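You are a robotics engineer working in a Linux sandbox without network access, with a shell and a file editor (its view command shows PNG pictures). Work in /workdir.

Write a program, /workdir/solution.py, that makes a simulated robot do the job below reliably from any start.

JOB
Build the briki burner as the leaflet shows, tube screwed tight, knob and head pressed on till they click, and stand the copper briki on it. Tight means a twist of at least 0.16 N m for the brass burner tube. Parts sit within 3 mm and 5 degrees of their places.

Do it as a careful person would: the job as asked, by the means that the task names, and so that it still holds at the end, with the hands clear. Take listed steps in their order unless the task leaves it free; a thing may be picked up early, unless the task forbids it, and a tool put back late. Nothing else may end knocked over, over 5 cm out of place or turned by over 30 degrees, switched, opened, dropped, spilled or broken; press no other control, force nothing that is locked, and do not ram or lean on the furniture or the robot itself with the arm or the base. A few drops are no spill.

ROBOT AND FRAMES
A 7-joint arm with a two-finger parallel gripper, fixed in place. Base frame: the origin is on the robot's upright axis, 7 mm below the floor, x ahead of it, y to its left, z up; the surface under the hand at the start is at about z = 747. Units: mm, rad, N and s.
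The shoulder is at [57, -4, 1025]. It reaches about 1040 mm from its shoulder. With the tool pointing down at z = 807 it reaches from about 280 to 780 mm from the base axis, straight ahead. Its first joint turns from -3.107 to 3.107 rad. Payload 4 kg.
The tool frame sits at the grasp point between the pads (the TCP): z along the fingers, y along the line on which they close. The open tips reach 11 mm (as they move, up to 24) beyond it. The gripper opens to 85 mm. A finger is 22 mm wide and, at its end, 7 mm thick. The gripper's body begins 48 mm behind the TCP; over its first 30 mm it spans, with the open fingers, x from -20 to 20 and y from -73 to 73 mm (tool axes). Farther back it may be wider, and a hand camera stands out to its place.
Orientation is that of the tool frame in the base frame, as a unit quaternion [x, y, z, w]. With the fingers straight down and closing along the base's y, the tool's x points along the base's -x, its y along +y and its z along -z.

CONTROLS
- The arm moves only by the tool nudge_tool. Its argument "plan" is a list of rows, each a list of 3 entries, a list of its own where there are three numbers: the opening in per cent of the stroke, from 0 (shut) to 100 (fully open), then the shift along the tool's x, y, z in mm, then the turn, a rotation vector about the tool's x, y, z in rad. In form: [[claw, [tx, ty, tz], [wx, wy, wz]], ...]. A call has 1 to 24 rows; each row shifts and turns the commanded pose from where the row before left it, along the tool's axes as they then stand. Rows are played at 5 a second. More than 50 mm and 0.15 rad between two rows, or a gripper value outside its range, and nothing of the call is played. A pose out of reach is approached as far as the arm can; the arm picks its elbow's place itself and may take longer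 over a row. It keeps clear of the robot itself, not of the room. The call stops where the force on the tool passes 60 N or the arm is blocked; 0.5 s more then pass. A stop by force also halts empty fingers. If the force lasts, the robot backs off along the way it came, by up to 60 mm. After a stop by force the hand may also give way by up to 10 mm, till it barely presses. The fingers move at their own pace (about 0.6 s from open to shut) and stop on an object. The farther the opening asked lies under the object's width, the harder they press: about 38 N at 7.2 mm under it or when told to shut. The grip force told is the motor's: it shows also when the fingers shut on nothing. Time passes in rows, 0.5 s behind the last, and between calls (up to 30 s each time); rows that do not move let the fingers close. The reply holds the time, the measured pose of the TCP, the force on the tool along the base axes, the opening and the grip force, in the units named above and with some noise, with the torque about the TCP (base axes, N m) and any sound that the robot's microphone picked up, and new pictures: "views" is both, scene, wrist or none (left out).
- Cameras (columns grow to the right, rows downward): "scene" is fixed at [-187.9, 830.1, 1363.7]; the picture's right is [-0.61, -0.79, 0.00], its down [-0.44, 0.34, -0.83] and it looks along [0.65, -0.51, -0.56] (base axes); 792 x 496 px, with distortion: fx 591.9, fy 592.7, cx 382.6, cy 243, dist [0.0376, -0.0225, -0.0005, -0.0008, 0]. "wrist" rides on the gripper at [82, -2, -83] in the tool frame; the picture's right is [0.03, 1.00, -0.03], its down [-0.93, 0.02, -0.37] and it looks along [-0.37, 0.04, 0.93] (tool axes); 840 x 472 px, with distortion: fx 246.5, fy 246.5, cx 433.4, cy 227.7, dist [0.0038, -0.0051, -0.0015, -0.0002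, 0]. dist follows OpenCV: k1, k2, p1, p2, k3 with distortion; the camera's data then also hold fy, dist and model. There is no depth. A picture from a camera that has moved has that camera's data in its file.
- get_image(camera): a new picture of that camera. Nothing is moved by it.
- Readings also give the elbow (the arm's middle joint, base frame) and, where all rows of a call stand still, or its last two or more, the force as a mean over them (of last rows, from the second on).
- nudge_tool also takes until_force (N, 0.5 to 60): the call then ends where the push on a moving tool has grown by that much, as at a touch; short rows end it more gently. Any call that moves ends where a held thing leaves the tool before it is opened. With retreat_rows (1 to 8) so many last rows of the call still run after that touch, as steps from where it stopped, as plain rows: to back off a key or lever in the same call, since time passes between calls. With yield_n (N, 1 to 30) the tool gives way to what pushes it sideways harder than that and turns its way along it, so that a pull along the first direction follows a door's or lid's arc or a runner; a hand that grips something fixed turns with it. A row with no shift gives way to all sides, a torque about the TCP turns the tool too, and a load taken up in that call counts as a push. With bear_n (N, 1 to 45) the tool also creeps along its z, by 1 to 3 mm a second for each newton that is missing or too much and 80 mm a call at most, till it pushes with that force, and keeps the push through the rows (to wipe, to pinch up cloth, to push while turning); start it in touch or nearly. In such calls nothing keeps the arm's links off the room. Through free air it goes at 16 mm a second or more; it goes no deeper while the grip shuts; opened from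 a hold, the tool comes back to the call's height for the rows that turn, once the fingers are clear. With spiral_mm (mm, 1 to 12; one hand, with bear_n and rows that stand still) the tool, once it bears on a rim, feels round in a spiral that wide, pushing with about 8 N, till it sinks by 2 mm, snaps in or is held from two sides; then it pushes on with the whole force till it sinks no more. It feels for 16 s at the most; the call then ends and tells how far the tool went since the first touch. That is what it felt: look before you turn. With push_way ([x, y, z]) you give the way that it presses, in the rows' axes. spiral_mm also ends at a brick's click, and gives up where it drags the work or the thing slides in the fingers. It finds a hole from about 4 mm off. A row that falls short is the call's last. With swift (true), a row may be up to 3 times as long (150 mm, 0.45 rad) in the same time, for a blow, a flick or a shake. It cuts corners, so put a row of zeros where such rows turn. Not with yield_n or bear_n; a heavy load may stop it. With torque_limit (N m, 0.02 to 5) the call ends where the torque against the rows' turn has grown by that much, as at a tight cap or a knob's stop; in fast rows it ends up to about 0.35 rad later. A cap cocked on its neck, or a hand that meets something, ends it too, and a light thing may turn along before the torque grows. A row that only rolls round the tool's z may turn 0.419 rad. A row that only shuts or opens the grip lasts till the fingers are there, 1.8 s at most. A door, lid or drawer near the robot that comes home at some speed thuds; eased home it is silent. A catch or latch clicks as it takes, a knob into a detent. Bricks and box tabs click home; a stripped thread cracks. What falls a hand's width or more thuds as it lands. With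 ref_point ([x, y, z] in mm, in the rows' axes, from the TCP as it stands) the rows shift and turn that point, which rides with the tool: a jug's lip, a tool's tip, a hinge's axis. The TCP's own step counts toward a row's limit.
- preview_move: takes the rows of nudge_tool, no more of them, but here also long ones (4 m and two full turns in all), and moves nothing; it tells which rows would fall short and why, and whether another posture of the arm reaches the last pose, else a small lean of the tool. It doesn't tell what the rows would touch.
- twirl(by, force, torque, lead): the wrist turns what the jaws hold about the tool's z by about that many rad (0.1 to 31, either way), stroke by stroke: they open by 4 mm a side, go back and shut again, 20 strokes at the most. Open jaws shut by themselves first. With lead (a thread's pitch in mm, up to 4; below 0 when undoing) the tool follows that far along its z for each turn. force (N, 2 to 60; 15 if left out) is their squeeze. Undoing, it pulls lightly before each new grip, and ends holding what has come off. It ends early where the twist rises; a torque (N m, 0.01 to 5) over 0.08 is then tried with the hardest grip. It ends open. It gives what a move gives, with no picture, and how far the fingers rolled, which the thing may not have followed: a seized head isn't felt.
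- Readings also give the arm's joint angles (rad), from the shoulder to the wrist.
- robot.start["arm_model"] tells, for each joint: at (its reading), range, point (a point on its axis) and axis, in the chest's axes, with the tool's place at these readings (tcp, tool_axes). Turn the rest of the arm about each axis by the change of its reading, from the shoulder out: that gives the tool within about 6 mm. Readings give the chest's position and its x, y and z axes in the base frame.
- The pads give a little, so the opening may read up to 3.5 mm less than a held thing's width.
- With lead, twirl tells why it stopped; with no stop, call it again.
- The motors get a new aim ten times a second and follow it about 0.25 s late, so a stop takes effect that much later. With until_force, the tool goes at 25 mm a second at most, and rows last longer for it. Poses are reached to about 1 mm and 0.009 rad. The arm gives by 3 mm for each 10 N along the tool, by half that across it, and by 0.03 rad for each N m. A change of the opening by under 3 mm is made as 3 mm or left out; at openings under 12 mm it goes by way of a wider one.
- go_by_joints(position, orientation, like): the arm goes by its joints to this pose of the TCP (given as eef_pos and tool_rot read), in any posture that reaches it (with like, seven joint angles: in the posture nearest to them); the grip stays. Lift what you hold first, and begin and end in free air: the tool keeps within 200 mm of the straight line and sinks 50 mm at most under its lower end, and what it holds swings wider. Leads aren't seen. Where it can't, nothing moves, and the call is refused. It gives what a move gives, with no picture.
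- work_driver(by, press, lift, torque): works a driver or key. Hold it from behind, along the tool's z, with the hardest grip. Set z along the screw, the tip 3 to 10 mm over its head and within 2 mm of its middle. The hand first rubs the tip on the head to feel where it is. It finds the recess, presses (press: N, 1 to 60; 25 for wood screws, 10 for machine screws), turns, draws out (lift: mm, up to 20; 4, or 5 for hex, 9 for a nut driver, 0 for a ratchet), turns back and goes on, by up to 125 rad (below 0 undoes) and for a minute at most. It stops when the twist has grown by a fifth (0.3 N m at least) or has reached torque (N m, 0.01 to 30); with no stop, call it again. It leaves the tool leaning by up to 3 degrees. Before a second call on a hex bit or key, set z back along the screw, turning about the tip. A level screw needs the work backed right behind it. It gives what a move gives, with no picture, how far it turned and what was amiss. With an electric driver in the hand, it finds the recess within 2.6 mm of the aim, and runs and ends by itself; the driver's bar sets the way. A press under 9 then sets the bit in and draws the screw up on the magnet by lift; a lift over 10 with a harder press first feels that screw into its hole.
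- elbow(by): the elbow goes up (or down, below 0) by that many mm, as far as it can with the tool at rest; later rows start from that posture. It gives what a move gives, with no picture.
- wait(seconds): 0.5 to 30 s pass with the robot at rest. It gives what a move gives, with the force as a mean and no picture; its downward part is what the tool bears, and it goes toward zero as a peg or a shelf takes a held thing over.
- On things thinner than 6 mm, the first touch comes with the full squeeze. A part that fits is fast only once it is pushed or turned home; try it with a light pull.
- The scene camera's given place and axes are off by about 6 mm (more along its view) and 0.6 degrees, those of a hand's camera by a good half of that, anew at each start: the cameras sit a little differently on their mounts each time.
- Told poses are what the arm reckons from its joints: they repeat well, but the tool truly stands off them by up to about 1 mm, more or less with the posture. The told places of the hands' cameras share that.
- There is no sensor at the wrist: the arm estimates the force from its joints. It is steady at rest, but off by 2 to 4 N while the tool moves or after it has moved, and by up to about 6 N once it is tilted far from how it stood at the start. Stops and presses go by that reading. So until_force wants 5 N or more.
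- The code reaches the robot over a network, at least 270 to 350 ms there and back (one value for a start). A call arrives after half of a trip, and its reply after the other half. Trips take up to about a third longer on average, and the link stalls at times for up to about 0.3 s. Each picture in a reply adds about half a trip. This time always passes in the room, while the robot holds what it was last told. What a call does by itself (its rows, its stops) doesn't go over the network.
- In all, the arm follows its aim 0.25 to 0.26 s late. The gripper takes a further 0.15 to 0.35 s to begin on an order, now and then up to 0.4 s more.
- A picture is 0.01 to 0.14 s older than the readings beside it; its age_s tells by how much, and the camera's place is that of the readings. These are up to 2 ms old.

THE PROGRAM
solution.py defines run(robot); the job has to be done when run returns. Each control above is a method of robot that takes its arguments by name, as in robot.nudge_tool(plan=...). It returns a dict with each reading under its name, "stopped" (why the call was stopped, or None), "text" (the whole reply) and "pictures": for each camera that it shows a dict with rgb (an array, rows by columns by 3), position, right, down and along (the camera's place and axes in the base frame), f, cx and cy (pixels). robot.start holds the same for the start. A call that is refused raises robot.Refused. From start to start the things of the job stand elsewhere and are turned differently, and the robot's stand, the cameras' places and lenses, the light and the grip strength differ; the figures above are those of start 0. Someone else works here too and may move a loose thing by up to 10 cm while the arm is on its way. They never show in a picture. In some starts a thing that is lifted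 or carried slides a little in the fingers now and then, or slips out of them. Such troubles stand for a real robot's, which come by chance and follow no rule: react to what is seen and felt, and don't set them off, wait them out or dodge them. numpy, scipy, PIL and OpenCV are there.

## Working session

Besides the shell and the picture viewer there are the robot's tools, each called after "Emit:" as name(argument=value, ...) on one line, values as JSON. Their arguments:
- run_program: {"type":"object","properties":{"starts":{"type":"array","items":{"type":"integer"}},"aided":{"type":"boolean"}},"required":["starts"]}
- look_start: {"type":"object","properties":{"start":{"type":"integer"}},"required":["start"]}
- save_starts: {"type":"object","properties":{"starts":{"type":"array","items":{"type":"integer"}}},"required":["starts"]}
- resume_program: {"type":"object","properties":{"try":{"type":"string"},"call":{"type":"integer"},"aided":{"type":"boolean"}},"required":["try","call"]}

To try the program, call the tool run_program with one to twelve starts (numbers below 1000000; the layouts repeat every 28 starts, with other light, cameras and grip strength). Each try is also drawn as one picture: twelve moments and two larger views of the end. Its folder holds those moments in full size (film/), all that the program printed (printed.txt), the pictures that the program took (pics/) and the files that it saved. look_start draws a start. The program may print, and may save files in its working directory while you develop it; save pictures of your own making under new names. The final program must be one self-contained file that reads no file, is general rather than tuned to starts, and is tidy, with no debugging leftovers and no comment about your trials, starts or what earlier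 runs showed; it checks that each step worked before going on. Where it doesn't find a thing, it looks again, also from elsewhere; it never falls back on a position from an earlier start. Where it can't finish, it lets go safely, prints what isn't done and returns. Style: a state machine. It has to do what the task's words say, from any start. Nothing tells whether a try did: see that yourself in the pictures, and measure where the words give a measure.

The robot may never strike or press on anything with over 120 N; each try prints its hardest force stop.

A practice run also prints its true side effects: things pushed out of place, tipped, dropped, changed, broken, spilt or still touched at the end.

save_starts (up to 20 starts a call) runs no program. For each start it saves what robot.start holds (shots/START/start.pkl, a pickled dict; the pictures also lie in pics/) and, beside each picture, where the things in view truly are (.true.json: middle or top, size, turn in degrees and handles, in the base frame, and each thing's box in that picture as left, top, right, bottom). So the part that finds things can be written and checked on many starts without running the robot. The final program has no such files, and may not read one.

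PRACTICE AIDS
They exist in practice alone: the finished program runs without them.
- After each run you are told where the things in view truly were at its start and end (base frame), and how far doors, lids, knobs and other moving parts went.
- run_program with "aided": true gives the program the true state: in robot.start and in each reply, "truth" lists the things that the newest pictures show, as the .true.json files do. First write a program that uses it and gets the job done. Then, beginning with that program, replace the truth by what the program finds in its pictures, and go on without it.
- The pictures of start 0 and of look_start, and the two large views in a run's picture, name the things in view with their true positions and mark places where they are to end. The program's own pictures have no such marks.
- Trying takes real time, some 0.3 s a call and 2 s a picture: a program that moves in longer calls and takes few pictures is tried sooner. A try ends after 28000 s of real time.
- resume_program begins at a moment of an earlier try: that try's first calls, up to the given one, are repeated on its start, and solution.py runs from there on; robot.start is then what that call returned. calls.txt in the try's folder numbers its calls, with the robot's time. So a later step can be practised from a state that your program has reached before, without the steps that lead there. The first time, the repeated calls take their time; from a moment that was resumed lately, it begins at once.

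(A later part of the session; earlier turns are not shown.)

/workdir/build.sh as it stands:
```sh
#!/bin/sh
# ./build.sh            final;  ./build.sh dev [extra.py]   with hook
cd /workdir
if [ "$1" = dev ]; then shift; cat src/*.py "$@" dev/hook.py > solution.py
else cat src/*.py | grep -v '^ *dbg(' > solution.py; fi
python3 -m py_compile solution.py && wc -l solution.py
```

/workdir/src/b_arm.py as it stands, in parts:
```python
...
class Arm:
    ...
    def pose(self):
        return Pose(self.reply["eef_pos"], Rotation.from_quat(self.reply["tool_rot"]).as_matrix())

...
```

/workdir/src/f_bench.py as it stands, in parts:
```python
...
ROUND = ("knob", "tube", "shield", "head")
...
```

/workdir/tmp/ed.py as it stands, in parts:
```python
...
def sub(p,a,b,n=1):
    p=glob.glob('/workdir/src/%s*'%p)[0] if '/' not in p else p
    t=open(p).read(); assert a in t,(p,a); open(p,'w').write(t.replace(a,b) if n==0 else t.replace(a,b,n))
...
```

```bash
cd /workdir && cat src/g_grasp.py src/h_hand.py; cat dev/hook.py dev/drop.py dev/x.py; cat tmp/p1.py
```

```text
# ---------------------------------------------------------------- grasps

class Grasp:
    """The pads' middle line runs through point along R's z, and the tips reach up to depth beyond it.

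    point and R are in the frame of a part that stands at pose; the tips keep above the height floor.
    """

    def __init__(self, pose, floor, point, R, width, depth, least, play=18.0, cost=0.0):
        self.width, self.opening = width, min(STROKE, width + play)
        self.slant = np.arccos(np.clip(-R[2, 2], -1, 1))
        down = -(pose.R @ R)[2]
        lowest = pose(point)[2] - 11 * abs(down[0]) - (self.opening / 2 + 7.5) * abs(down[1])
        reach = min(depth, (lowest - floor) / max(down[2], 0.1))
        self.is_sound = reach >= least and down[2] > 0.5 and abs(down[1]) < 0.3
        self.tool = Pose(point + R[:, 2] * (reach - tip_reach(width)), R)
        self.cost = cost + 0.3 * self.slant + 1.5 * abs(down[1]) + 0.7 * np.arccos(min(down[2], 1))


def grasps_of(kind, pose, scale, table):
    """The ways to take a part that stands at pose, the best first."""
    def turned(yaws, slants):
        return [fingers_down(yaw) @ about_y(slant) for yaw in np.radians(yaws) for slant in np.radians(slants)]

    all_round, any_slant, s = np.arange(0, 360, 15), np.arange(-180, 180, 7.5), scale
    if kind == "support":
        found = [Grasp(pose, table + 1.5, s * np.array([-2, 0, 84]), R, SUPPORT_THICKNESS * s, 14, 8 - 5 * pose.tilt)
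                 for R in turned((0, 180), any_slant)]
        for R in turned((90, 270), any_slant):
            # One that lies flat is too thin for slanted pads, but for their lower corners.
            aside = 10 * np.sign((pose.R @ R)[2, 0].round(2)) * R[:, 0] * (abs(pose.R[2, 1]) > 0.9)
            found += [Grasp(pose, table + 1, s * np.array([-14.75, 0, 91]) + aside, R, 42.2 * s, 9, 0, 14, 2.0),
                      Grasp(pose, table + 1, s * 68 * Z + aside, R, 12.7 * s, 9, 0, 14, 1.0)]
    elif kind == "briki" and pose.tilt < 1:
        found = [Grasp(pose, table + 3, s * 77 * Z, R, 2 * BRIKI_RIM * s, 14, 8, 20, 0.5 * abs(R[1, 1]))
                 for R in turned(all_round, any_slant)]
    elif kind == "briki":
        found = [Grasp(pose, table + 3, s * 20 * Z, R, 77.5 * s, 12, 5) for R in turned(all_round, any_slant)]
    else:
        height, width, depth, least = {"knob": (12 * s, 27 * s, 7, 0), "head": (15.5 * s, 35.8 * s, 10, 3),
                                       "shield": (11 * s, 80.6 * s, 8, 0),
                                       "tube": (16 * s + 15.5, 21.2 * s, 9, -2)}[kind]
        yaws = all_round if abs(pose.axis[2]) > 0.9 else np.add.outer((0, 180), np.arange(-16, 17, 4)).ravel()
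        found = [Grasp(pose, table + 1.5, height * Z, R, width, depth, least) for R in turned(yaws, any_slant)]
    return sorted((grasp for grasp in found if grasp.is_sound), key=lambda grasp: grasp.cost)


def cheapest(options, hardship):
    """The option, of (cost, option) pairs in rising order, with the least cost plus hardship."""
    least, best = np.inf, None
    for cost, option in options:
        if cost >= least:
            break
        total = cost + hardship(option)
        if total < least:
            least, best = total, option
    return least, best


# ---------------------------------------------------------------- going about and looking

def aimed(target, yaw, slant, distance):
    """The tool's pose that has the hand camera looking at target."""
    R = fingers_down(yaw) @ about_y(slant)
    return Pose(target - R @ (CAMERA_IN_TOOL + distance * about_y(-0.3)[:, 2]), R)


class Hand:
    """Takes the hand about the bench clear of everything, and keeps the bench's places up to date."""

    SURVEY = ((38, 520), (10, 520), (12, 720), (36, 720), (60, 720), (66, 520))

    def __init__(self, robot, bench):
        self.robot, self.bench = robot, bench
        self.arm = Arm(robot)
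        self.kinematics = self.arm.kinematics
        self.load = None
        self.hold = None

    def room(self, *without):
        return Room(self.bench, self.kinematics, without)

    def carried(self):
        return self.arm.pose @ self.hold

    def take(self, name, grasp):
        """Notes that a thing is in the fingers, which have centred it between them."""
        hold = self.arm.pose.inverse() @ self.bench.pose(name)
        self.load, self.hold = name, hold + -hold(grasp.tool.p)[1] * Y
        del self.bench.places[name]

    def leave(self, place):
        """Notes that what was in the fingers is now at a place."""
        if self.load:
            self.bench.places[self.load] = place
        self.load = None

    def screens(self):
        return self.bench.shape(self.load).at(self.carried()) if self.load else []

    def look(self):
        picture = self.robot.get_image(camera="wrist")["pictures"]["wrist"]
        dbg(truth_of=self)
        return View(picture, self.bench.mount, self.arm.pose, self.arm.width)

    def travel(self, goal):
        """Goes to the goal: straight if it is near, else up, across by the joints, and down."""
        arm, kinematics, room = self.arm, self.kinematics, self.room()
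        load = self.hold(self.bench.shape(self.load).skin[::4]) if self.load else np.zeros((1, 3))

        def is_clear(poses, margin):
            return all(min(room.clearance(pose, arm.width), room.gap(pose(load)),
                           pose(load)[:, 2].min() - room.table) > margin for pose in poses)

        def can_swing(first, last, margin):
            way = np.linspace(first, last, int(abs((last - first) * [6, 6, 3, 4, 3, 3, 1]).max() / 0.15) + 2)
            return kinematics.leeway(last) > -0.1 and is_clear((kinematics.chain(q)[2] for q in way), margin)

        here = arm.aim
        twist = turn_of(here.R.T @ goal.R)
        line = [Pose(here.p + t * (goal.p - here.p), here.R @ turn(t * twist)) for t in np.linspace(0.1, 1, 10)]
        posture = kinematics.nearest(goal, arm.joints)
        if (norm(twist) < 0.4 and abs(posture - arm.joints).max() < 0.7 and posture[5] * arm.joints[5] > 0
                and kinematics.leeway(posture) >= 0 and is_clear(line, 10)):
            arm.move(goal)
            return
        for height in min(here.p[2], goal.p[2]) + np.arange(0, 400, 20):
            start, end = (kinematics.raised(pose, max(0, height - pose.p[2])) for pose in (here, goal))
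            last = kinematics.nearest(end, kinematics.solve(goal))
            if not can_swing(kinematics.nearest(start, arm.joints), last, 18):
                continue
            arm.move(start)
            if not can_swing(arm.joints, last, 12):
                continue
            try:
                for q in kinematics.legs(arm.joints, last)[:-1]:
                    arm.swing(kinematics.chain(q)[2], q)
                arm.swing(end, last)
            except Refusal:
                here = arm.aim
                continue
            arm.move(goal)
            return
        raise Setback("there is no clear way for the hand")

    def free_spots(self, name):
        """(cost, spot) for some bare places on the table within easy reach, those near a thing first."""
        bench, room = self.bench, self.room(name)
        near = self.carried().p if self.load else bench.middle(name)
        spots = [bench.below(self.kinematics.shoulder + radius * heading(angle))
                 for radius in range(420, 640, 30) for angle in np.radians(np.arange(5, 70, 3))]
        gaps = [(room.gap([spot + 25 * Z], 50), spot) for spot in spots if bench.clutter.bare_radius(spot) > 40]
        options = sorted(((norm(spot - near) / 400 + (room.AMPLE - gap) / 50, spot)
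                          for gap, spot in gaps if gap > 0), key=by_rating)
        apart = []
        for cost, spot in options:
            if all(norm(spot - other) > 55 for _, other in apart):
                apart.append((cost, spot))
        return apart[:8]

    def pressing(self, points, room):
        """The best pose that has the shut finger tips on one of the (cost, point) options."""
        options = []
        for (cost, point), yaw, slant in itertools.product(points, np.arange(-3, 3.1, 0.5), (0, 0.15, 0.3)):
            R = fingers_down(self.arm.pose.yaw + yaw) @ about_y(slant)
            tip = [-9 * (slant > 0), 0, tip_reach(0)]
            options.append((cost + 0.1 * abs(yaw) + 8 * slant, Pose(point - R @ tip, R)))
        pose = cheapest(sorted(options, key=by_rating),
                        lambda pose: room.hardship([pose + 4 * Z, pose + 35 * Z], 0))[1]
        if pose is None:
            raise Setback("there is no room for the fingers")
        return pose

    def touch_table(self):
        """The height of the table, by feel."""
        arm = self.arm
        touch = self.pressing(self.free_spots("tank"), self.room())
        arm.grip(0)
        self.travel(touch + 20 * Z)
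        if not arm.feel(touch + -12 * Z, 6) or abs(arm.pose.p[2] - touch.p[2]) > 7:
            raise Setback("the table was not felt where it was seen")
        height = arm.pose.p[2] - touch.p[2] + self.bench.table
        arm.rise(40)
        return height

    def viewpoint(self, target, distance, turn_by=0.0, slant=0.3):
        """A free pose that looks at target about as asked."""
        room, yaw = self.room(), self.kinematics.outward(target) + turn_by
        changes = sorted(itertools.product((0, 0.4, -0.4, 0.8, -0.8), (0, 0.15, -0.15, 0.3, -0.3), (0, 40, 80, 160)),
                         key=lambda change: abs(np.array(change)) @ [1, 2, 0.01])
        for more_yaw, more_slant, farther in changes:
            pose = self.kinematics.raised(aimed(target, yaw + more_yaw, slant + more_slant, distance + farther), 0)
            if self.kinematics.slack(pose) >= 0 and room.clearance(pose, self.arm.width) > 22:
                return pose
        raise Setback("there is no free place to look from")

    def look_at(self, target, distance, turn_by=0.0, slant=0.3):
        self.travel(self.viewpoint(target, distance, turn_by, slant))
        return self.look()

    def survey(self, offset=0):
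        """Views of the whole bench from high above it."""
        arm, views = self.arm, []
        rise = self.bench.table + 330 - arm.pose.p[2]
        if rise > 10:
            arm.move(self.kinematics.raised(arm.pose, rise))
        for angle, radius in self.SURVEY:
            yaw = np.radians(angle + offset)
            target = self.bench.below(self.kinematics.shoulder + radius * heading(yaw))
            pose = aimed(target, yaw, 0.3 if radius < 600 else 0.45, 440)
            arm.swing(pose, self.kinematics.solve(pose))
            views.append(self.look())
        return views

    def looks_round(self, name):
        """Views of a thing's place from one side after another."""
        for distance, turn_by in ((260, 0.0), (320, 1.2), (320, -1.2), (420, 0.0)):
            yield self.look_at(self.bench.middle(name), distance + (90 if self.load else 0), turn_by)

    def find(self, name):
        """Looks for a thing round its last place till it is sure of it; tells whether it is there."""
        views = []
        for view in self.looks_round(name):
            views.append(view)
            sureness = self.bench.spot(name, views[-1:] if self.load else views,
                                       self.bench.middle(name), 200, self.screens())
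            if sureness > (0.7, 0.5, 0.35, 0)[len(views) - 1]:
                return True
        return False

    def sight(self, name):
        """Measures a thing from where the hand is; tells whether it is still in its place."""
        return self.bench.sight(name, self.look(), self.screens())



# ---- dev hook
import pickle as _pk, builtins as _b, traceback as _tb
np.set_printoptions(suppress=True,precision=2,linewidth=200)
_out=None;_log=[]
def _err(b,name,P):
    k=kind_of(name);T=[t for t in (_log[-1].get('truth') or []) if t['name'].split()[-1]==k]
    if not T: return ''
    c=b.shape(name).corners;c=P((c.max(0)+c.min(0))/2);t=min(T,key=lambda t:norm(c-t['centre']))
    dy=0 if is_round(k,P) or (k!='tube' and P.tilt>.3) else wrap((bearing(P.axis) if k=='tube' else P.yaw)+(k=='tank')*np.pi/2-np.radians(t['yaw']))
    e=c-t['centre']
    if k=='briki': e=P.p-t['centre']+43.8*b.scale*heading(np.radians(t['yaw']))+55*b.scale*Z
    if k=='tank': e[2]=0
    return 'ERR %s %.1f tilt %s'%(e.round(1),np.degrees(dy),t['tilt'])
def dbg(*a,truth_of=None,err=None,extra=None):
    if extra and '_extra' in globals(): _extra(extra)
    if err: a=(*a,_err(*err))
    if _out and a: _b.print(*a,file=_out,flush=True)
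    h=truth_of
    if h and h.load:
        T=[t for t in (_log[-1].get('truth') or []) if t['name'].split()[-1]==kind_of(h.load)]
        if not T: return
        c=np.vstack(h.bench.shape(h.load).solids);P=h.carried();c=P((c.max(0)+c.min(0))/2)
        t=min(T,key=lambda t:norm(c-t['centre']));dbg('   TRUE',h.load,(t['centre']-c)@h.arm.pose.R,'tilt',t['tilt'],'vs %.0f'%np.degrees(P.tilt),'w',h.arm.width)
def print(*a):
    dbg('PRINT',*a)
class _Spy:
    def __init__(s,r): s._r=r; s.start=r.start; s.Refused=r.Refused; s.n=0; s.np=0; s.last=r.start; _log.append(r.start|{'tag':'start'})
    def __getattr__(s,name):
        f=getattr(s._r,name)
        def g(**k):
            import sys
            fr=sys._getframe(1);st=[]
            while fr and len(st)<8: st.append(fr.f_code.co_name); fr=fr.f_back
            tag='<'.join([x for x in st if x not in('call','play','run','<module>','_run_code','_run_module_as_main')][:3])
            try: r=f(**k)
            except s.Refused as e: dbg('  REFUSED',name,e); raise
            if 'time' in r:
                s.last=r; s.n+=1
                dbg('  #%d %s %s t%.0f'%(s.n,tag,{a:b for a,b in k.items() if a not in('plan','push_way','position','orientation','like')} or '',r['time']),r['eef_pos'],'F',r['force'],'w',r['grip_width'],'q3 %.2f'%r['joint angles'][2])
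                for l in r['text'].split('\n'):
                    if not l.startswith(('time','eef_pos','tool_rot','force','wrist_torque','grip_','joint','elbow','chest','pictures','mean force')): dbg('      |',l[:230])
            if r.get('pictures'): s.np+=1
            _log.append(s.last|{'pictures':{}}|r|{'tag':tag,'args':k,'name':name})
            return r
        return g
_run=run
def run(robot):
    global _out
    _out=open('out.txt','w')
    try: _run(_Spy(robot))
    except Exception: dbg(_tb.format_exc()); raise
    finally:
        for r in _log:
            r['pictures']={c:p|{'rgb':cv2.imencode('.png',p['rgb'],[cv2.IMWRITE_PNG_COMPRESSION,1])[1]} for c,p in (r.get('pictures') or {}).items()}
        _pk.dump(_log,open('log.pkl','wb'))

# dev only: drops parts on purpose
_Job=Job.__init__;_swing=Arm.swing;_J=[];_done=set()
def _init(self,robot):
    _Job(self,robot);_J.append(self);_J.append(np.random.default_rng(int(abs(robot.start['pictures']['wrist']['f'])*100)))
Job.__init__=_init
def _sw(self,goal,posture):
    job,rng=_J;n=job.hand.load
    if n and n not in _done and kind_of(n) in DROP and job.targets==job.planner.seats:
        _done.add(n);f=rng.uniform(*FRAC);q=self.joints+f*(posture-self.joints)
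        _swing(self,self.kinematics.chain(q)[2],q);self.grip(self.width+4);self.grip(0);dbg('PRINT DROPPED',n,'%.2f'%f)
        _swing(self,goal,posture);raise Setback('it slipped out of the fingers')
    _swing(self,goal,posture)
Arm.swing=_sw

STEPS=list(SUPPORTS);DROP=['support'];FRAC=(0.05,.8)
from rp import *
import dv
job,L,P,V=setup('026_start64');b=job.bench
print([ (k,[ (r.p[2].round(1)) for r in v]) for k,v in RESTS.items()])
for n in SUPPORTS[1:]: del b.places[n]
for n in ('support 1','head','shield','knob','briki'):
    old=b.places[n]
    for rest in RESTS[kind_of(n)][n!='support 1':]:
        for yaw in (0.6,2.2,3.7):
            b.put(n,Pose([500,400,b.table] if n!='briki' else [600,330,b.table],about_z(yaw))@b.sized(rest));pl=Planner(job.hand,n);QUIET[0]=1;t=time.time()
            try: g,tg=pl.way();print(n,'tilt %.0f yaw %.1f'%(np.degrees(rest.tilt),yaw),tg.__name__,'slant %.2f w %.0f  %.1fs'%(g.slant,g.width,time.time()-t))
            except Setback as e: print(n,'tilt %.0f yaw %.1f'%(np.degrees(rest.tilt),yaw),e)
    b.places[n]=old
```

```bash
cd /workdir && cat src/i_job.py
```

```text
# ---------------------------------------------------------------- choosing a grasp and a target

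# Where each part's foot ends up in the tank's frame, and how much higher it first meets its seat.
SEATS = {"knob": (Pose(STEM), STEM_TOP - STEM[2]),
         "tube": (Pose(BOSS_TOP * Z), STUD_TOP - BOSS_TOP),
         "shield": (Pose((BOSS_TOP + TUBE_SHOULDER) * Z), TUBE_LENGTH - TUBE_SHOULDER),
         "head": (Pose((BOSS_TOP + TUBE_SHOULDER + 2.8) * Z), TUBE_LENGTH - TUBE_SHOULDER - 2.8),
         "support": (Pose(SOCKET_FLOOR * Z), SOCKET_TOP - SOCKET_FLOOR),
         "briki": (Pose((SOCKET_FLOOR + SUPPORT_LENGTH) * Z, SOCKETS[0].R), 0.0)}


class Target:
    """A place for a part, and how high above it the part meets its seat."""

    def __init__(self, carrier, pose, entry=0.0):
        self.place, self.carrier, self.entry = (carrier, pose), carrier, entry


class Planner:
    """Works out how to take one part and where to put it. Targets come as (cost, target), the cheapest first."""

    def __init__(self, hand, part):
        self.hand, self.bench, self.kinematics = hand, hand.bench, hand.kinematics
        self.part, self.kind = part, kind_of(part)
        self.shunned = []

    def room(self):
        return self.hand.room(self.part, *(["shield", "tube"] if self.kind == "head" else []))

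    def seats(self):
        """Targets that have the part in its place on the burner."""
        bench = self.bench
        seat, entry = SEATS[self.kind]
        if self.kind == "support":
            poses = [bench.sized(socket @ seat) for socket in SOCKETS]
            options = [(0, pose) for pose in poses if bench.is_vacant("tank", pose, self.part)]
        else:
            yaws = sorted(np.radians(np.arange(-180, 180, 15)), key=abs)
            weight = 2.0 if self.kind == "briki" else 0.0
            options = [(weight * np.sqrt(abs(yaw)), bench.sized(seat) @ Pose(R=about_z(yaw))) for yaw in yaws]
        return [(cost, Target("tank", pose, bench.scale * entry)) for cost, pose in options]

    def stands(self):
        """Targets that have the part upright, to be taken anew."""
        bench = self.bench
        if self.kind == "support":
            poses = [pose for ways in bench.slots(0) for pose in ways if bench.is_vacant("block", pose, None)]
            reaches = [norm(bench.pose_at("block", pose).p - self.kinematics.shoulder) for pose in poses]
            return sorted(((max(reach - 700, 0) / 20, Target("block", pose, bench.scale * (BLOCK_TOP - SLOT_FLOOR)))
                           for reach, pose in zip(reaches, poses)), key=by_rating)
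        return [(cost, Target(None, Pose(spot, about_z(yaw)))) for cost, spot in self.hand.free_spots(self.part)
                for yaw in np.radians(np.arange(0, 360, 20))]

    def beds(self):
        """Targets that have the part lying, with its top end towards the robot's side."""
        rests = [self.bench.sized(rest) for rest in RESTS[self.kind] if abs(rest.axis[2]) < 0.5]
        rests = [rest + -rest(self.bench.shape(self.part).probes.mean(0)) * [1, 1, 0] for rest in rests]
        return [(cost, Target(None, Pose(spot, about_z(self.kinematics.outward(spot) + yaw - bearing(rest.axis))) @ rest))
                for cost, spot in self.hand.free_spots(self.part) for rest in rests for yaw in (1.9, -1.9, 2.4, -2.4)]

    def best_target(self, targets, hold, width, room):
        def hardship(target):
            tool = self.bench.pose_at(*target.place) @ hold.inverse()
            return room.hardship([tool, tool + (target.entry + 25) * Z], min(STROKE, width + 6))

        return cheapest(targets, hardship)

    def best_grasp(self, targets, greatest_slant):
        bench, room = self.bench, self.room()
        pose, shape = bench.pose(self.part), bench.shape(self.part)
        onward = {}

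        def hardship(grasp):
            tool = pose @ grasp.tool
            cost = room.hardship([tool, tool + 45 * Z], grasp.opening)
            if cost == np.inf:
                return cost
            balls = hand_balls(round(grasp.opening))
            if (shape.distance(grasp.tool(balls[:, :3])) - balls[:, 3]).min() < 0.5:
                return np.inf
            alike = tuple(grasp.tool.R[2].round(2)) if self.kind in ROUND else grasp
            if alike not in onward:
                onward[alike] = self.best_target(targets, grasp.tool.inverse(), grasp.width, room)[0]
            return cost + onward[alike] + sum(norm(turn_of(tool.R.T @ other)) < 0.5 for other in self.shunned)

        grasps = grasps_of(self.kind, pose, bench.scale, bench.table)
        cost, grasp = cheapest([(grasp.cost, grasp) for grasp in grasps if grasp.slant <= greatest_slant], hardship)
        dbg('grasp', '%.2f' % cost, grasp and ('%.2f' % grasp.slant, self.kinematics.solve(pose @ grasp.tool)))
        return grasp

    def way(self):
        """A grasp, and the method that lists its targets: the seat if it can be reached, else a stop on the way."""
        slant = {"tube": 0.01, "head": 0.3}.get(self.kind, 0.7)
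        for targets, greatest_slant in ((self.seats, slant), (self.stands, 1.2), (self.beds, np.pi)):
            grasp = self.best_grasp(targets(), greatest_slant)
            if grasp:
                return grasp, targets
        raise Setback("there is no way to take it")


# ---------------------------------------------------------------- the job

STEPS = ["knob", "tube", "shield", "head", *SUPPORTS, "briki"]
PRESSED = ("knob", "head")
TIGHT = 0.21  # N m: the twist that the job asks for, and a margin
THREAD = 24.0  # rad from the thread's start to its end
PATIENCE = 16


class Job:
    """The state machine. Each state is a method that returns the next state."""

    def __init__(self, robot):
        self.bench = Bench()
        self.hand = Hand(robot, self.bench)
        self.arm, self.kinematics = self.hand.arm, self.hand.kinematics
        self.todo = list(STEPS)
        self.planner = Planner(self.hand, self.todo[0])
        self.survey_offsets = itertools.cycle((0, 12, -12))
        self.overview = self.grasp = self.targets = self.target = None
        self.is_measured = self.is_fast = False
        self.tries = self.misses = self.screwed = 0

    def run(self):
        state = self.survey
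        while state:
            dbg('STATE', state.__name__, self.part)
            try:
                state = state()
            except Setback as setback:
                print(f"{self.part}: {setback}")
                self.tries += 1
                state = self.recover if self.tries < PATIENCE else self.give_up

    @property
    def part(self):
        return self.planner.part

    @property
    def kind(self):
        return self.planner.kind

    @property
    def goal(self):
        """The part's pose at its target."""
        return self.bench.pose_at(*self.target.place)

    @property
    def height(self):
        """How far the part in the hand is above its target."""
        return self.hand.carried().p[2] - self.goal.p[2]

    # ------------------------------------------------------------ getting to know the bench

    def survey(self):
        self.overview = self.hand.survey(next(self.survey_offsets))
        return self.take_stock if self.is_measured else self.measure

    def measure(self):
        """Looks at the tank from all round and touches the table, for the scale, the camera's mount and the height."""
        bench, hand = self.bench, self.hand
        tank = bench.spot_drum(self.overview, bench.centre, 520, 20)
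        if tank is None:
            raise Setback("the tank was not found")
        bench.put("tank", tank)
        bench.clutter = Clutter(self.overview, bench.centre, [])
        top, aside = tank.p + 70 * Z, heading(self.kinematics.outward(tank.p) + TAU / 4)
        views = [hand.look_at(top + shift * aside, distance, turn_by, slant) for shift, distance, turn_by, slant
                 in ((0, 270, 0, 0.3), (80, 190, 0, 0.5), (0, 190, 2, 0), (-80, 180, 0, 0), (0, 190, -2, 0))]
        tank, scale = calibrate(views, tank, bench.scale, 30)
        bench.centre[2] = tank.p[2]
        bench.centre[2] = hand.touch_table()
        tank, scale = calibrate(views, Pose(bench.below(tank.p)), scale, 0)
        bench.rescale(scale)
        bench.put("tank", tank)
        self.is_measured = True
        return self.take_stock

    def take_stock(self):
        """Finds the parts that are still to be fitted; everything else is clutter."""
        bench, views = self.bench, self.overview
        for name in self.todo:
            bench.places.pop(name, None)
        if self.tries:
            bench.spot("tank", views, bench.centre, 520)
        if bench.spot("block", views, bench.centre, 520):
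            bench.spot_supports([name for name in SUPPORTS if name in self.todo], views)
        for name in reversed(self.todo):
            if name not in bench.places:
                bench.spot(name, views, bench.centre, 520, may_be_upset=self.tries and kind_of(name) == self.kind)
        bench.clutter = Clutter(views, bench.centre, bench.solids(bench.places))
        return self.choose

    # ------------------------------------------------------------ fitting a part

    def choose(self):
        """Plans how to take the part. A fallen support waits till the others have left the block."""
        self.tries += 1
        if self.tries > PATIENCE:
            return self.give_up
        if self.kind == "support" and self.part not in self.bench.riders("tank") + self.bench.riders("block"):
            self.planner.part = next(iter(self.bench.riders("block")), self.part)
        if self.part not in self.bench.places:
            raise Setback("it was not found")
        self.grasp, self.targets = self.planner.way()
        return self.approach

    def approach(self):
        """Comes down over the part and measures it twice on the way."""
        self.arm.grip(self.grasp.opening)
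        for go, rise in ((self.hand.travel, 110), (self.arm.move, 45)):
            go(self.kinematics.raised(self.bench.pose(self.part) @ self.grasp.tool, rise))
            if not self.hand.sight(self.part):
                raise Setback("it is no longer where it was seen")
        return self.pick

    def pick(self):
        bench, hand, arm = self.bench, self.hand, self.arm
        tool = bench.pose(self.part) @ self.grasp.tool
        arm.move(tool + 35 * Z)
        if arm.feel(tool, 10) and arm.pose.p[2] > tool.p[2] + 2.5:
            self.planner.shunned.append(tool.R)
            raise Setback("the fingers met something on the way down")
        arm.grip(0)
        if abs(arm.width - self.grasp.width) > 4.5:
            self.planner.shunned.append(tool.R)
            arm.grip(max(self.grasp.opening, arm.width + 8))
            raise Setback("the fingers did not close on it")
        hand.take(self.part, self.grasp)
        self.target, self.misses, self.screwed = None, 0, 0
        self.is_fast = arm.clicked = False
        arm.rise(45)
        return self.carry

    def carry(self):
        """Takes the part over its target, above everything that may have been moved meanwhile."""
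        bench, hand, planner = self.bench, self.hand, self.planner
        self.target = planner.best_target(self.targets(), hand.hold, self.arm.width, planner.room())[1]
        if self.target is None:
            raise Setback("there is no way to put it there")
        rise = max(bench.top(*bench.places) + 20 - self.goal.p[2], self.target.entry + 25)
        hand.travel(self.kinematics.raised(self.goal @ hand.hold.inverse(), rise))
        if self.target.carrier and not hand.sight(self.target.carrier):
            raise Setback(f"the {self.target.carrier} is no longer where it was seen")
        return self.lower

    def lower(self):
        """Lowers the part till it touches; where it has met the rim of its seat, feels round for the way in."""
        hand, arm, target = self.hand, self.arm, self.target
        above = self.goal @ hand.hold.inverse() + (target.entry + 20) * Z
        is_far = norm(above.p - arm.pose.p) > 20
        is_early = arm.feel(above, 9, 5)
        if target.carrier and is_far and not hand.sight(target.carrier):
            raise Setback(f"the {target.carrier} is no longer where it was seen")
        tool = self.goal @ hand.hold.inverse()
        if not is_early:
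            arm.feel(tool + (target.entry + 14) * Z)
        for _ in range(2):
            if self.height > target.entry + 2:
                arm.feel(tool + -8 * Z)
        dbg('height %.1f entry %.1f' % (self.height, target.entry), truth_of=hand)
        if target.entry and self.height > target.entry - 1.5 and not arm.clicked:
            arm.bear(12, spiral_mm=3 + 3 * self.misses)
            dbg('height %.1f' % self.height, truth_of=hand)
            if self.height > target.entry - 1.5 and "sank" not in str(arm.reply["stopped"]) and not arm.clicked:
                raise Setback("it did not go into its seat")
        if target.carrier == "tank" and self.kind == "tube":
            return self.screw
        if target.carrier == "tank" and self.kind in PRESSED:
            arm.push(12)
            self.is_fast = arm.clicked
        return self.release

    def release(self):
        self.arm.grip(self.grasp.width + 6)
        self.hand.leave(self.target.place)
        self.arm.rise(50)
        return self.check if self.target.carrier == "tank" else self.choose

    def screw(self):
        """Turns the tube down on its stud till it is tight. If it binds early it is cocked, and is undone again."""
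        hand, arm = self.hand, self.arm
        if not hand.load:
            tool = self.goal @ self.grasp.tool + 3 * Z
            arm.grip(self.grasp.opening)
            hand.travel(tool + 50 * Z)
            arm.feel(tool, 10)
            arm.grip(0)
        arm.bear(10)
        hand.leave(self.target.place)
        for _ in range(3):
            angle, twist = arm.twirl(20)
            self.screwed += angle
            if twist:
                break
        if 0 < twist <= TIGHT:
            twist = arm.wrench()
        self.is_fast = twist > TIGHT and self.screwed > THREAD / 2
        if twist > TIGHT and not self.is_fast:
            self.screwed = max(0, self.screwed + arm.twirl(-self.screwed - 2)[0])
        arm.grip(self.grasp.opening)
        arm.rise(50)
        hand.find("tank")
        return self.check

    def press(self):
        """Pushes the part home with the shut finger tips."""
        bench, hand, arm = self.bench, self.hand, self.arm
        top = self.goal.p + bench.shape(self.part).corners[:, 2].max() * Z
        tool = hand.pressing([(0, top)], self.planner.room())
        arm.grip(0)
        hand.travel(tool + 35 * Z)
        arm.feel(tool + -6 * Z)
        arm.push(50)
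        dbg('pressed', arm.pose.p[2] - tool.p[2], arm.clicked)
        self.is_fast = arm.clicked or abs(arm.pose.p[2] - tool.p[2]) < 1.2
        arm.rise(50)
        return self.check

    def check(self):
        """Looks whether the part sits in its place, and sees to what is still amiss."""
        bench, hand = self.bench, self.hand
        views = itertools.chain([hand.look()], hand.looks_round(self.part))
        seen = next(filter(None, (bench.sight_seated(self.part, view) for view in views)), None)
        if seen is None:
            bench.put(self.part, Pose(bench.below(self.goal.p)))
            raise Setback("it is not in its place")
        off = seen.p - self.goal.p
        dbg('check', off, self.is_fast)
        if self.kind in PRESSED:
            remedy = None if self.is_fast else self.press
        elif self.kind == "tube":
            remedy = None if self.is_fast else self.screw
        elif self.kind == "briki":
            is_askew = abs(wrap(seen.yaw - self.goal.yaw)) > 0.07 and self.tries < 5
            remedy = None if norm(off) < 2.0 and not is_askew else self.choose
        else:
            remedy = None if off[2] < self.target.entry / 2 else self.choose
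        if remedy is None:
            return self.go_on
        bench.put(self.part, seen, "tank")
        self.tries += 1
        return remedy if self.tries < PATIENCE else self.give_up

    def go_on(self):
        self.bench.places[self.part] = self.target.place
        self.todo.remove(self.part)
        if not self.todo:
            return self.finish
        self.planner, self.tries = Planner(self.hand, self.todo[0]), 0
        return self.choose

    # ------------------------------------------------------------ setbacks and the end

    def recover(self):
        """Backs off, and goes on from what the fingers tell."""
        bench, hand, arm = self.bench, self.hand, self.arm
        if hand.load:
            with contextlib.suppress(Setback):
                arm.grip(0)
        if hand.load and arm.width < self.grasp.width / 2:
            where = (arm.last_holding + arm.pose.p) / 2
            is_over_seat = self.target and self.target.carrier == "tank" and norm((where - self.goal.p)[:2]) < 20
            hand.leave(self.target.place if is_over_seat else (None, Pose(bench.below(where))))
        arm.rise(np.clip(bench.table + 300 - arm.pose.p[2], 0, 50))
        if not self.is_measured:
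            return self.survey
        if not hand.load:
            return self.find
        self.misses += 1
        if self.target and self.target.carrier and not hand.find(self.target.carrier) or self.misses > 2:
            self.targets = self.planner.stands if self.targets == self.planner.seats else self.planner.beds
            self.misses = 0
        return self.carry

    def find(self):
        """Looks for the part round its last place from several sides, then all over the bench."""
        bench, hand = self.bench, self.hand
        if self.part not in bench.places or self.tries % 6 == 0:
            return self.survey
        if bench.carrier(self.part) == "tank":
            hand.find("tank")
            return self.check
        if bench.carrier(self.part) != "block":
            return self.choose if hand.find(self.part) else self.survey
        if not hand.find("block"):
            return self.survey
        bench.spot_supports(bench.riders("block"), list(itertools.islice(hand.looks_round("block"), 2)))
        return self.choose

    def give_up(self):
        """Puts down what the hand holds."""
        hand, arm = self.hand, self.arm
        if hand.load:
            self.targets = self.planner.stands
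            with contextlib.suppress(Setback):
                self.carry()
            with contextlib.suppress(Setback):
                arm.feel(Pose(self.bench.below(arm.pose.p), arm.pose.R))
                arm.grip(self.grasp.opening)
        return self.finish

    def finish(self):
        with contextlib.suppress(Setback):
            self.arm.rise(120)
        print(f"Not done: {', '.join(self.todo)}." if self.todo else "The burner is built and the briki stands on it.")


def run(robot):
    Job(robot).run()
```

```bash
cd /workdir && rm -f dev/drop.py dev/x.py && ./build.sh dev
cat tmp/rp.py tmp/ed.py tmp/s.sh tmp/o.sh tmp/t9.py; ls tmp runs | head -150; nproc
```

```text
1941 solution.py
from dv import *
class End(Exception): pass
class Fake:
    class Refused(Exception): pass
    def __init__(s,L): s.L=L;s.start=L[0];s.i=0
    def __getattr__(s,name):
        def g(**k):
            s.i+=1
            if s.i>=len(s.L) or s.L[s.i]['name']!=name: raise End((s.i,name))
            return s.L[s.i]
        return g
def setup(run,L=None):
    """Job after take_stock, made from the logged survey, calibration views and table touch"""
    L=L or load(run);job=Job(Fake(L));b=job.bench;P=pics(L)
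    n=next((k for k,p in enumerate(P) if k and 'survey' not in p[0] and 'measure' not in p[0]),len(P))
    V=lambda k:mkview(P[k][1],P[k][2],b.mount)
    if run.startswith('008'): n=len(P);sv=list(range(1,7))
    else: sv=[k for k in range(n) if 'survey' in P[k][0]][-6:]
    job.overview=[V(k) for k in sv];cv=itertools.cycle([V(k) for k in range(sv[-1]+1,n)])
    tt=[r for r in L if 'feel<touch_table' in r['tag'] or 'feel<measure' in r['tag']]
    tz=tt[-1]['eef_pos'][2]-tip_reach(0) if tt else truth(L)['tank'][0]['foot_top_z'][0]-.4
    job.hand.look_at=lambda *a:next(cv);job.hand.touch_table=lambda:tz
    job.measure();job.take_stock();del job.hand.look_at
    return job,L,P,V
def cmap(job,extra=()):
    b=job.bench;c=b.clutter;im=cv2.applyColorMap(np.clip(c.heights*.85,0,255).astype(np.uint8),cv2.COLORMAP_JET);im[c.heights==0]=0;im[(c.heights==0)&c.table]=(0,60,0)
    im=cv2.resize(im,None,fx=3,fy=3,interpolation=0);px=lambda p:((p-c.cells[0,0])[...,1::-1]/5*3+1).astype(np.int32)
    for s in b.solids(b.places): cv2.polylines(im,[cv2.convexHull(px(s))],True,(255,255,255))
    for p in extra: cv2.circle(im,tuple(px(p).tolist()),4,(255,0,255),-1)
    return np.ascontiguousarray(im[::-1,::-1])[100:800,100:800]
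import glob
def sub(p,a,b,n=1):
    p=glob.glob('/workdir/src/%s*'%p)[0] if '/' not in p else p
    t=open(p).read(); assert a in t,(p,a); open(p,'w').write(t.replace(a,b) if n==0 else t.replace(a,b,n))
def between(p,a,b,new):
    p=glob.glob('/workdir/src/%s*'%p)[0] if '/' not in p else p
    t=open(p).read(); i=t.index(a); j=t.index(b,i+1) if b else len(t); open(p,'w').write(t[:i]+new+t[j:])
#!/bin/sh
# summary of a batch
cd /workdir/tmp; python3 fin.py "$@"
#!/bin/sh
# o.sh RUN [from-pattern] [to-pattern]
f=$(ls -d /workdir/runs/$1* | head -1)/out.txt
sed -n "/${2:-.}/,/${3:-ZZZZ}/p" $f | sed 's/np.float64//g; s/array//g' | tr -s ' ' | cut -c1-${W:-170}
# offline check of survey perception:  python3 t9.py 008 020 ...
from rp import *
import sys,os
from multiprocessing import Pool
def one(run):
    import dv
    out=[];log=[];dv.dbg=lambda *a,**k:log.append(a)
    try: job,L,P,V=setup(run)
    except Setback as e: return run+' SETBACK %s'%e,None
    b=job.bench;T=truth(L[:16]);tp=true_poses(T,b.table)[0] if T else []
    s=run+' s%.2f cal%s'%(b.scale,[a[1] for a in log if a[0]=='calib'])
    for a in log:
        if a[0]=='spot':
            e=[norm((p.p-b.pose(a[1]).p)[:2]) for k,p in tp if k==a[1]] if a[1] in b.places else [99]
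            f=a[2];r=[x for x in f[1:] if norm(np.subtract(x[0],f[0][0]))>5 or x[1]!=f[0][1]]
            s+=' %s %s%s e%.1f'%(a[1][:2],'%.2f'%f[0][2] if f else 'MISSING','/%.2f'%r[0][2] if r else '',min(e,default=-1))
    sl=np.array([a[1] for a in log if a[0]=='slots'])
    if len(sl): s+=' sl %.2f'%sl.min()
    return s,cv2.resize(cmap(job),(300,300),interpolation=cv2.INTER_AREA)
runs=[os.path.basename(d) for a in sys.argv[1:] for d in sorted(glob.glob('/workdir/runs/%s*'%a))]
ims=[]
with Pool(2) as p:
    for s,im in p.imap(one,runs):
        print(s,flush=True)
        if im is not None: cv2.putText(im,s.split()[0],(4,14),0,.45,(255,255,255));ims.append(im)
mont(ims,'a.jpg',5)
runs:
003_start1
004_start0
006_start26
007_start26
008_start20
008_start21
008_start24
008_start27
008_start29
008_start30
008_start35
008_start37
008_start39
008_start43
008_start45
008_start47
009_start30
010_start30
011_start30
012_start30
013_start30
014_start30
015_start30
016_start30
017_start30
018_start30
019_start30
020_start28
020_start31
020_start32
020_start33
020_start34
020_start36
021_start28
021_start30
021_start33
022_start56
022_start57
022_start58
022_start59
022_start60
022_start61
022_start62
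022_start63
023_start56
023_start57
024_start62
025_start57
025_start62
026_start63
026_start64
026_start65
026_start66
026_start67
026_start68
026_start69
026_start70
026_start71
026_start72
026_start73
026_start74

tmp:
a.jpg
b.jpg
b1.py
b2.py
b3.py
cal26.pkl
cal8.pkl
dv.py
e.py
ed.py
fin.py
g1.py
g2.py
g3.py
g4.py
lay.py
ld.py
leaf.jpg
m0.jpg
m1.jpg
m2.jpg
m3.jpg
m4.jpg
mont.py
o.sh
p1.py
r1.py
rp.py
s.sh
sh.py
t1.py
t2.py
t3.py
t4.py
t5.py
t6.py
t7.py
t8.py
t9.py
2
```

```bash
cd /workdir/tmp && OMP_NUM_THREADS=1 timeout 550 python3 p1.py
```

```text
spot drum (array([424.98, 520.08, 723.86]), np.float64(0.47074423630152173))
calib 5 [1. 1. 1. 1. 1.] [ 0.49  3.26 -0.54] [-1.65 -0.07 -2.1 ] [423.62 516.07 734.82] 0.9118363786331423
calib 5 [1. 1. 1. 1. 1.] [0.58 2.42 0.2 ] [-3.56 -0.74  0.6 ] [423.64 516.12 733.76] 0.9124916284389771
spot block [([449.0, 186.0, 734.0], 0, 0.75), ([449.0, 186.0, 734.0], 0, 0.73)]
slots [0.78 0.91 0.91]
spot briki [([622.0, 302.0, 734.0], 0, 0.8), ([623.0, 302.0, 734.0], 0, 0.48)]
spot head [([356.0, 332.0, 734.0], 0, 0.78), ([296.0, 417.0, 734.0], 0, 0.31)]
spot shield [([312.0, 264.0, 734.0], 0, 0.62)]
spot tube [([286.0, 406.0, 749.0], 98, 0.89), ([317.0, 432.0, 749.0], 98, 0.29)]
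spot knob [([548.0, 375.0, 734.0], 0, 0.88)]
[('block', [np.float64(-0.0)]), ('knob', [np.float64(-0.0), np.float64(13.5), np.float64(20.0)]), ('tube', [np.float64(17.1), np.float64(-0.0)]), ('shield', [np.float64(-0.0), np.float64(40.3), np.float64(16.8)]), ('head', [np.float64(-0.0), np.float64(17.1), np.float64(20.0)]), ('support', [np.float64(3.2), np.float64(3.2), np.float64(6.0), np.float64(6.4)]), ('briki', [np.float64(-0.0), np.float64(40.6), np.float64(40.6)])]
support 1 tilt 90 yaw 0.6 beds slant 1.57 w 12  0.5s
support 1 tilt 90 yaw 2.2 there is no way to take it
support 1 tilt 90 yaw 3.7 seats slant 0.65 w 12  0.0s
support 1 tilt 90 yaw 0.6 beds slant 1.57 w 12  0.1s
support 1 tilt 90 yaw 2.2 there is no way to take it
support 1 tilt 90 yaw 3.7 seats slant 0.65 w 12  0.0s
support 1 tilt 72 yaw 0.6 stands slant 1.18 w 6  0.1s
support 1 tilt 72 yaw 2.2 there is no way to take it
support 1 tilt 72 yaw 3.7 seats slant 0.52 w 6  0.0s
support 1 tilt 90 yaw 0.6 beds slant 1.57 w 6  0.1s
support 1 tilt 90 yaw 2.2 there is no way to take it
support 1 tilt 90 yaw 3.7 beds slant 1.57 w 6  0.2s
head tilt 87 yaw 0.6 beds slant 1.31 w 33  0.6s
head tilt 87 yaw 2.2 beds slant 1.44 w 33  0.6s
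head tilt 87 yaw 3.7 stands slant 0.52 w 33  0.4s
head tilt 180 yaw 0.6 there is no way to take it
head tilt 180 yaw 2.2 there is no way to take it
head tilt 180 yaw 3.7 there is no way to take it
shield tilt 90 yaw 0.6 beds slant 1.57 w 74  0.4s
shield tilt 90 yaw 2.2 beds slant 1.57 w 74  0.7s
shield tilt 90 yaw 3.7 seats slant 0.65 w 74  0.1s
shield tilt 180 yaw 0.6 there is no way to take it
shield tilt 180 yaw 2.2 there is no way to take it
shield tilt 180 yaw 3.7 there is no way to take it
knob tilt 90 yaw 0.6 beds slant 1.57 w 25  0.2s
knob tilt 90 yaw 2.2 beds slant 1.57 w 25  0.4s
knob tilt 90 yaw 3.7 seats slant 0.65 w 25  0.1s
knob tilt 180 yaw 0.6 there is no way to take it
knob tilt 180 yaw 2.2 there is no way to take it
knob tilt 180 yaw 3.7 there is no way to take it
briki tilt 97 yaw 0.6 beds slant 1.57 w 71  0.1s
briki tilt 97 yaw 2.2 stands slant 1.18 w 71  0.3s
briki tilt 97 yaw 3.7 stands slant 1.18 w 71  0.2s
briki tilt 97 yaw 0.6 beds slant 1.57 w 71  0.1s
briki tilt 97 yaw 2.2 stands slant 1.18 w 71  0.3s
briki tilt 97 yaw 3.7 stands slant 1.05 w 71  0.2s
```

```bash
cd /workdir/tmp && python3 - <<'E'
from ed import *
sub('i_','''if self.kind in ROUND else grasp''','''if self.kind in ROUND and pose.tilt < 3 else grasp''')
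E
cd .. && ./build.sh dev && cd tmp && sed -i 's/\[500,400,b.table\]/[500,330,b.table]/' p1.py && OMP_NUM_THREADS=1 timeout 250 python3 p1.py | tail -36; time OMP_NUM_THREADS=1 timeout 320 python3 t9.py 008 020
```

```text
1941 solution.py
support 1 tilt 90 yaw 0.6 there is no way to take it
support 1 tilt 90 yaw 2.2 stands slant 0.92 w 12  0.1s
support 1 tilt 90 yaw 3.7 stands slant 0.92 w 12  0.0s
support 1 tilt 90 yaw 0.6 beds slant 1.57 w 39  0.2s
support 1 tilt 90 yaw 2.2 stands slant 0.92 w 12  0.1s
support 1 tilt 90 yaw 3.7 stands slant 0.92 w 12  0.0s
support 1 tilt 72 yaw 0.6 there is no way to take it
support 1 tilt 72 yaw 2.2 seats slant 0.65 w 6  0.0s
support 1 tilt 72 yaw 3.7 seats slant 0.65 w 6  0.0s
support 1 tilt 90 yaw 0.6 there is no way to take it
support 1 tilt 90 yaw 2.2 stands slant 1.18 w 6  0.0s
support 1 tilt 90 yaw 3.7 stands slant 1.05 w 6  0.0s
head tilt 87 yaw 0.6 beds slant 1.44 w 33  0.2s
head tilt 87 yaw 2.2 stands slant 1.18 w 33  0.2s
head tilt 87 yaw 3.7 stands slant 1.18 w 33  0.3s
head tilt 180 yaw 0.6 there is no way to take it
head tilt 180 yaw 2.2 there is no way to take it
head tilt 180 yaw 3.7 there is no way to take it
shield tilt 90 yaw 0.6 beds slant 1.57 w 74  0.3s
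shield tilt 90 yaw 2.2 seats slant 0.65 w 74  0.1s
shield tilt 90 yaw 3.7 seats slant 0.65 w 74  0.1s
shield tilt 180 yaw 0.6 beds slant 2.88 w 74  0.6s
shield tilt 180 yaw 2.2 there is no way to take it
shield tilt 180 yaw 3.7 beds slant 2.88 w 74  0.5s
knob tilt 90 yaw 0.6 beds slant 1.57 w 25  0.2s
knob tilt 90 yaw 2.2 stands slant 1.18 w 25  0.4s
knob tilt 90 yaw 3.7 seats slant 0.65 w 25  0.1s
knob tilt 180 yaw 0.6 beds slant 2.62 w 25  1.2s
knob tilt 180 yaw 2.2 there is no way to take it
knob tilt 180 yaw 3.7 there is no way to take it
briki tilt 97 yaw 0.6 beds slant 1.57 w 71  0.1s
briki tilt 97 yaw 2.2 stands slant 1.18 w 71  0.3s
briki tilt 97 yaw 3.7 stands slant 1.18 w 71  0.1s
briki tilt 97 yaw 0.6 beds slant 1.57 w 71  0.1s
briki tilt 97 yaw 2.2 stands slant 1.18 w 71  0.3s
briki tilt 97 yaw 3.7 stands slant 1.05 w 71  0.1s
008_start20 s1.01 cal[5, 5] bl 0.65 e2.3 br 0.56 e1.4 he 0.82 e1.9 sh 0.83 e1.3 tu 0.75 e1.5 kn 0.86 e1.5 sl 0.91
008_start21 s1.01 cal[5, 5] bl 0.65 e1.0 br 0.64 e1.1 he 0.85 e1.2 sh 0.62 e1.2 tu 0.67 e0.8 kn 0.92 e1.5 sl 0.85
008_start24 s0.97 cal[5, 5] bl 0.74 e1.1 br 0.74 e0.8 he 0.83 e1.7 sh 0.86 e1.2 tu 0.68 e1.7 kn 0.87 e0.9 sl 0.92
008_start27 s0.90 cal[5, 5] bl 0.65 e0.8 br 0.76 e1.1 he 0.80 e2.6 sh 0.93 e1.3 tu 0.69 e2.6 kn 0.62 e2.0 sl 0.88
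008_start29 s0.89 cal[5, 5] bl 0.74 e0.4 br 0.56 e0.7 he 0.88 e0.6 sh 0.81 e0.8 tu 0.64 e1.6 kn 0.92 e0.7 sl 0.90
008_start30 s0.92 cal[5, 5] bl 0.75 e1.1 br 0.62 e0.6 he 0.90 e0.9 sh 0.96 e1.2 tu 0.83/0.26 e1.0 kn 0.69 e1.3 sl 0.89
008_start35 s0.97 cal[5, 5] bl 0.61 e1.0 br 0.54 e0.7 he 0.74 e1.1 sh 0.97 e1.1 tu 0.63 e1.9 kn 0.88 e1.3 sl 0.95
008_start37 s0.91 cal[5, 5] bl 0.64 e0.5 br 0.42 e1.9 he 0.91/0.29 e0.5 sh 0.77 e1.2 tu 0.80/0.30 e0.3 kn 0.93 e0.2 sl 0.96
008_start39 s0.95 cal[5, 5] bl 0.65 e0.7 br 0.58 e0.7 he 0.78 e0.4 sh 0.86 e0.8 tu 0.72 e2.5 kn 0.94 e0.8 sl 0.91
008_start43 s0.97 cal[5, 5] bl 0.71 e1.7 br 0.61 e1.4 he 0.90 e1.5 sh 0.89 e1.1 tu 0.79 e2.5 kn 0.77 e1.7 sl 0.94
008_start45 s0.98 cal[5, 5] bl 0.72 e1.2 br 0.80 e0.9 he 0.89 e1.1 sh 0.95 e1.7 tu 0.69 e0.3 kn 0.91 e0.4 sl 0.81
008_start47 s0.95 cal[5, 5] bl 0.73 e2.1 br 0.71 e3.5 he 0.86/0.28 e1.9 sh 0.69 e5.2 tu 0.62 e2.8 kn 0.62 e2.0 sl 0.80
020_start28 s1.02 cal[5, 5] bl 0.68 e0.3 br 0.48 e0.8 he 0.93 e1.0 sh 0.86 e0.2 tu 0.75/0.29 e0.7 kn 0.82 e0.9 sl 0.78
020_start31 s0.97 cal[5, 5] bl 0.67 e0.4 br 0.70 e0.2 he 0.97 e0.2 sh 0.53 e1.0 tu 0.77 e0.5 kn 0.89 e0.4 sl 0.92
020_start32 s0.91 cal[5, 5] bl 0.68 e1.4 br 0.62 e1.5 he 0.90 e0.8 sh 0.90 e0.8 tu 0.80/0.26 e1.7 kn 0.80 e1.5 sl 0.94
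020_start33 s0.94 cal[5, 5] bl 0.68 e1.5 br 0.58 e1.0 he 0.79 e0.4 sh 0.85 e1.5 tu 0.80 e1.4 kn 0.91 e1.1 sl 0.87
020_start34 s0.97 cal[5, 5] bl 0.77 e0.7 br 0.68 e0.7 he 0.88 e0.2 sh 0.93 e0.7 tu 0.70 e1.7 kn 0.91 e0.9 sl 0.95
020_start36 s0.92 cal[5, 5] bl 0.78 e0.5 br 0.73 e1.1 he 0.65/0.27 e1.0 sh 0.60 e2.2 tu 0.86/0.27 e1.2 kn 0.94 e2.2 sl 0.63
real	1m28.388s
user	2m52.707s
sys	0m1.008s
```

Emit:
run_program(starts=[64,75], aided=true)

```text
start 64: the program ran to its end; ended at 869 s after 360 calls; force stops 0; side effects: none; picture: runs/027_start64/film.png
truly, at the start (base frame, mm): blue burner tank middle [424.0, 516.0, 768.0], turned 77.0 degrees; steel wind shield middle [313.0, 265.0, 742.0], turned -113.0 degrees; black pot support middle [413.0, 165.0, 785.0], turned -39.0 degrees; black pot support middle [438.0, 195.0, 785.0], turned -39.0 degrees; black pot support middle [462.0, 225.0, 785.0], turned -39.0 degrees; copper briki middle [662.0, 308.0, 784.0], turned 10.0 degrees; black valve knob middle [548.0, 375.0, 743.0], turned 130.0 degrees; brass burner tube middle [305.0, 426.0, 746.0], turned 47.0 degrees; brass burner head middle [357.0, 332.0, 743.0], turned 32.0 degrees; small parts block middle [450.0, 185.0, 746.0], turned -39.0 degrees; kitchen roll middle [646.0, 92.0, 849.0], turned -42.0 degrees
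truly, at the end (base frame, mm): blue burner tank middle [425.0, 517.0, 768.0], turned 45.0 degrees; steel wind shield middle [425.0, 517.0, 840.0], turned -99.0 degrees; black pot support middle [411.0, 162.0, 785.0], turned -39.0 degrees; black pot support middle [462.0, 527.0, 821.0], turned 15.0 degrees; black pot support middle [396.0, 544.0, 821.0], turned 135.0 degrees; copper briki middle [662.0, 308.0, 784.0], turned 10.0 degrees; black valve knob middle [457.0, 484.0, 789.0], turned 146.0 degrees; brass burner tube middle [425.0, 517.0, 819.0], turned 0.0 degrees; brass burner head middle [425.0, 517.0, 844.0], turned 47.0 degrees; small parts block middle [449.0, 185.0, 746.0], turned -39.0 degrees; kitchen roll middle [646.0, 92.0, 849.0], turned -42.0 degrees

start 75: the program ran to its end; ended at 632 s after 261 calls; force stops 0; side effects: none; picture: runs/027_start75/film.png
truly, at the start (base frame, mm): blue burner tank middle [422.0, 443.0, 776.0], turned -85.0 degrees; steel wind shield middle [418.0, 766.0, 749.0], turned 93.0 degrees; black pot support middle [548.0, 335.0, 793.0], turned -76.0 degrees; black pot support middle [586.0, 345.0, 793.0], turned -76.0 degrees; black pot support middle [624.0, 355.0, 793.0], turned -76.0 degrees; copper briki middle [604.0, 516.0, 792.0], turned -52.0 degrees; black valve knob middle [270.0, 516.0, 750.0], turned 77.0 degrees; brass burner tube middle [500.0, 617.0, 753.0], turned 49.0 degrees; brass burner head middle [348.0, 568.0, 750.0], turned -175.0 degrees; brass thumb nut middle [62.0, 692.0, 751.0], turned -21.0 degrees
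truly, at the end (base frame, mm): blue burner tank middle [427.0, 446.0, 776.0], turned -97.0 degrees; steel wind shield middle [426.0, 446.0, 849.0], turned 12.0 degrees; black pot support middle [404.0, 415.0, 830.0], turned -127.0 degrees; black pot support middle [411.0, 483.0, 830.0], turned 113.0 degrees; black pot support middle [467.0, 441.0, 830.0], turned -7.0 degrees; copper briki middle [402.0, 413.0, 925.0], turned -126.0 degrees; black valve knob middle [380.0, 452.0, 798.0], turned 70.0 degrees; brass burner tube middle [427.0, 446.0, 828.0], turned -60.0 degrees; brass burner head middle [427.0, 446.0, 854.0], turned 163.0 degrees; small parts block middle [590.0, 330.0, 754.0], turned -76.0 degrees
```

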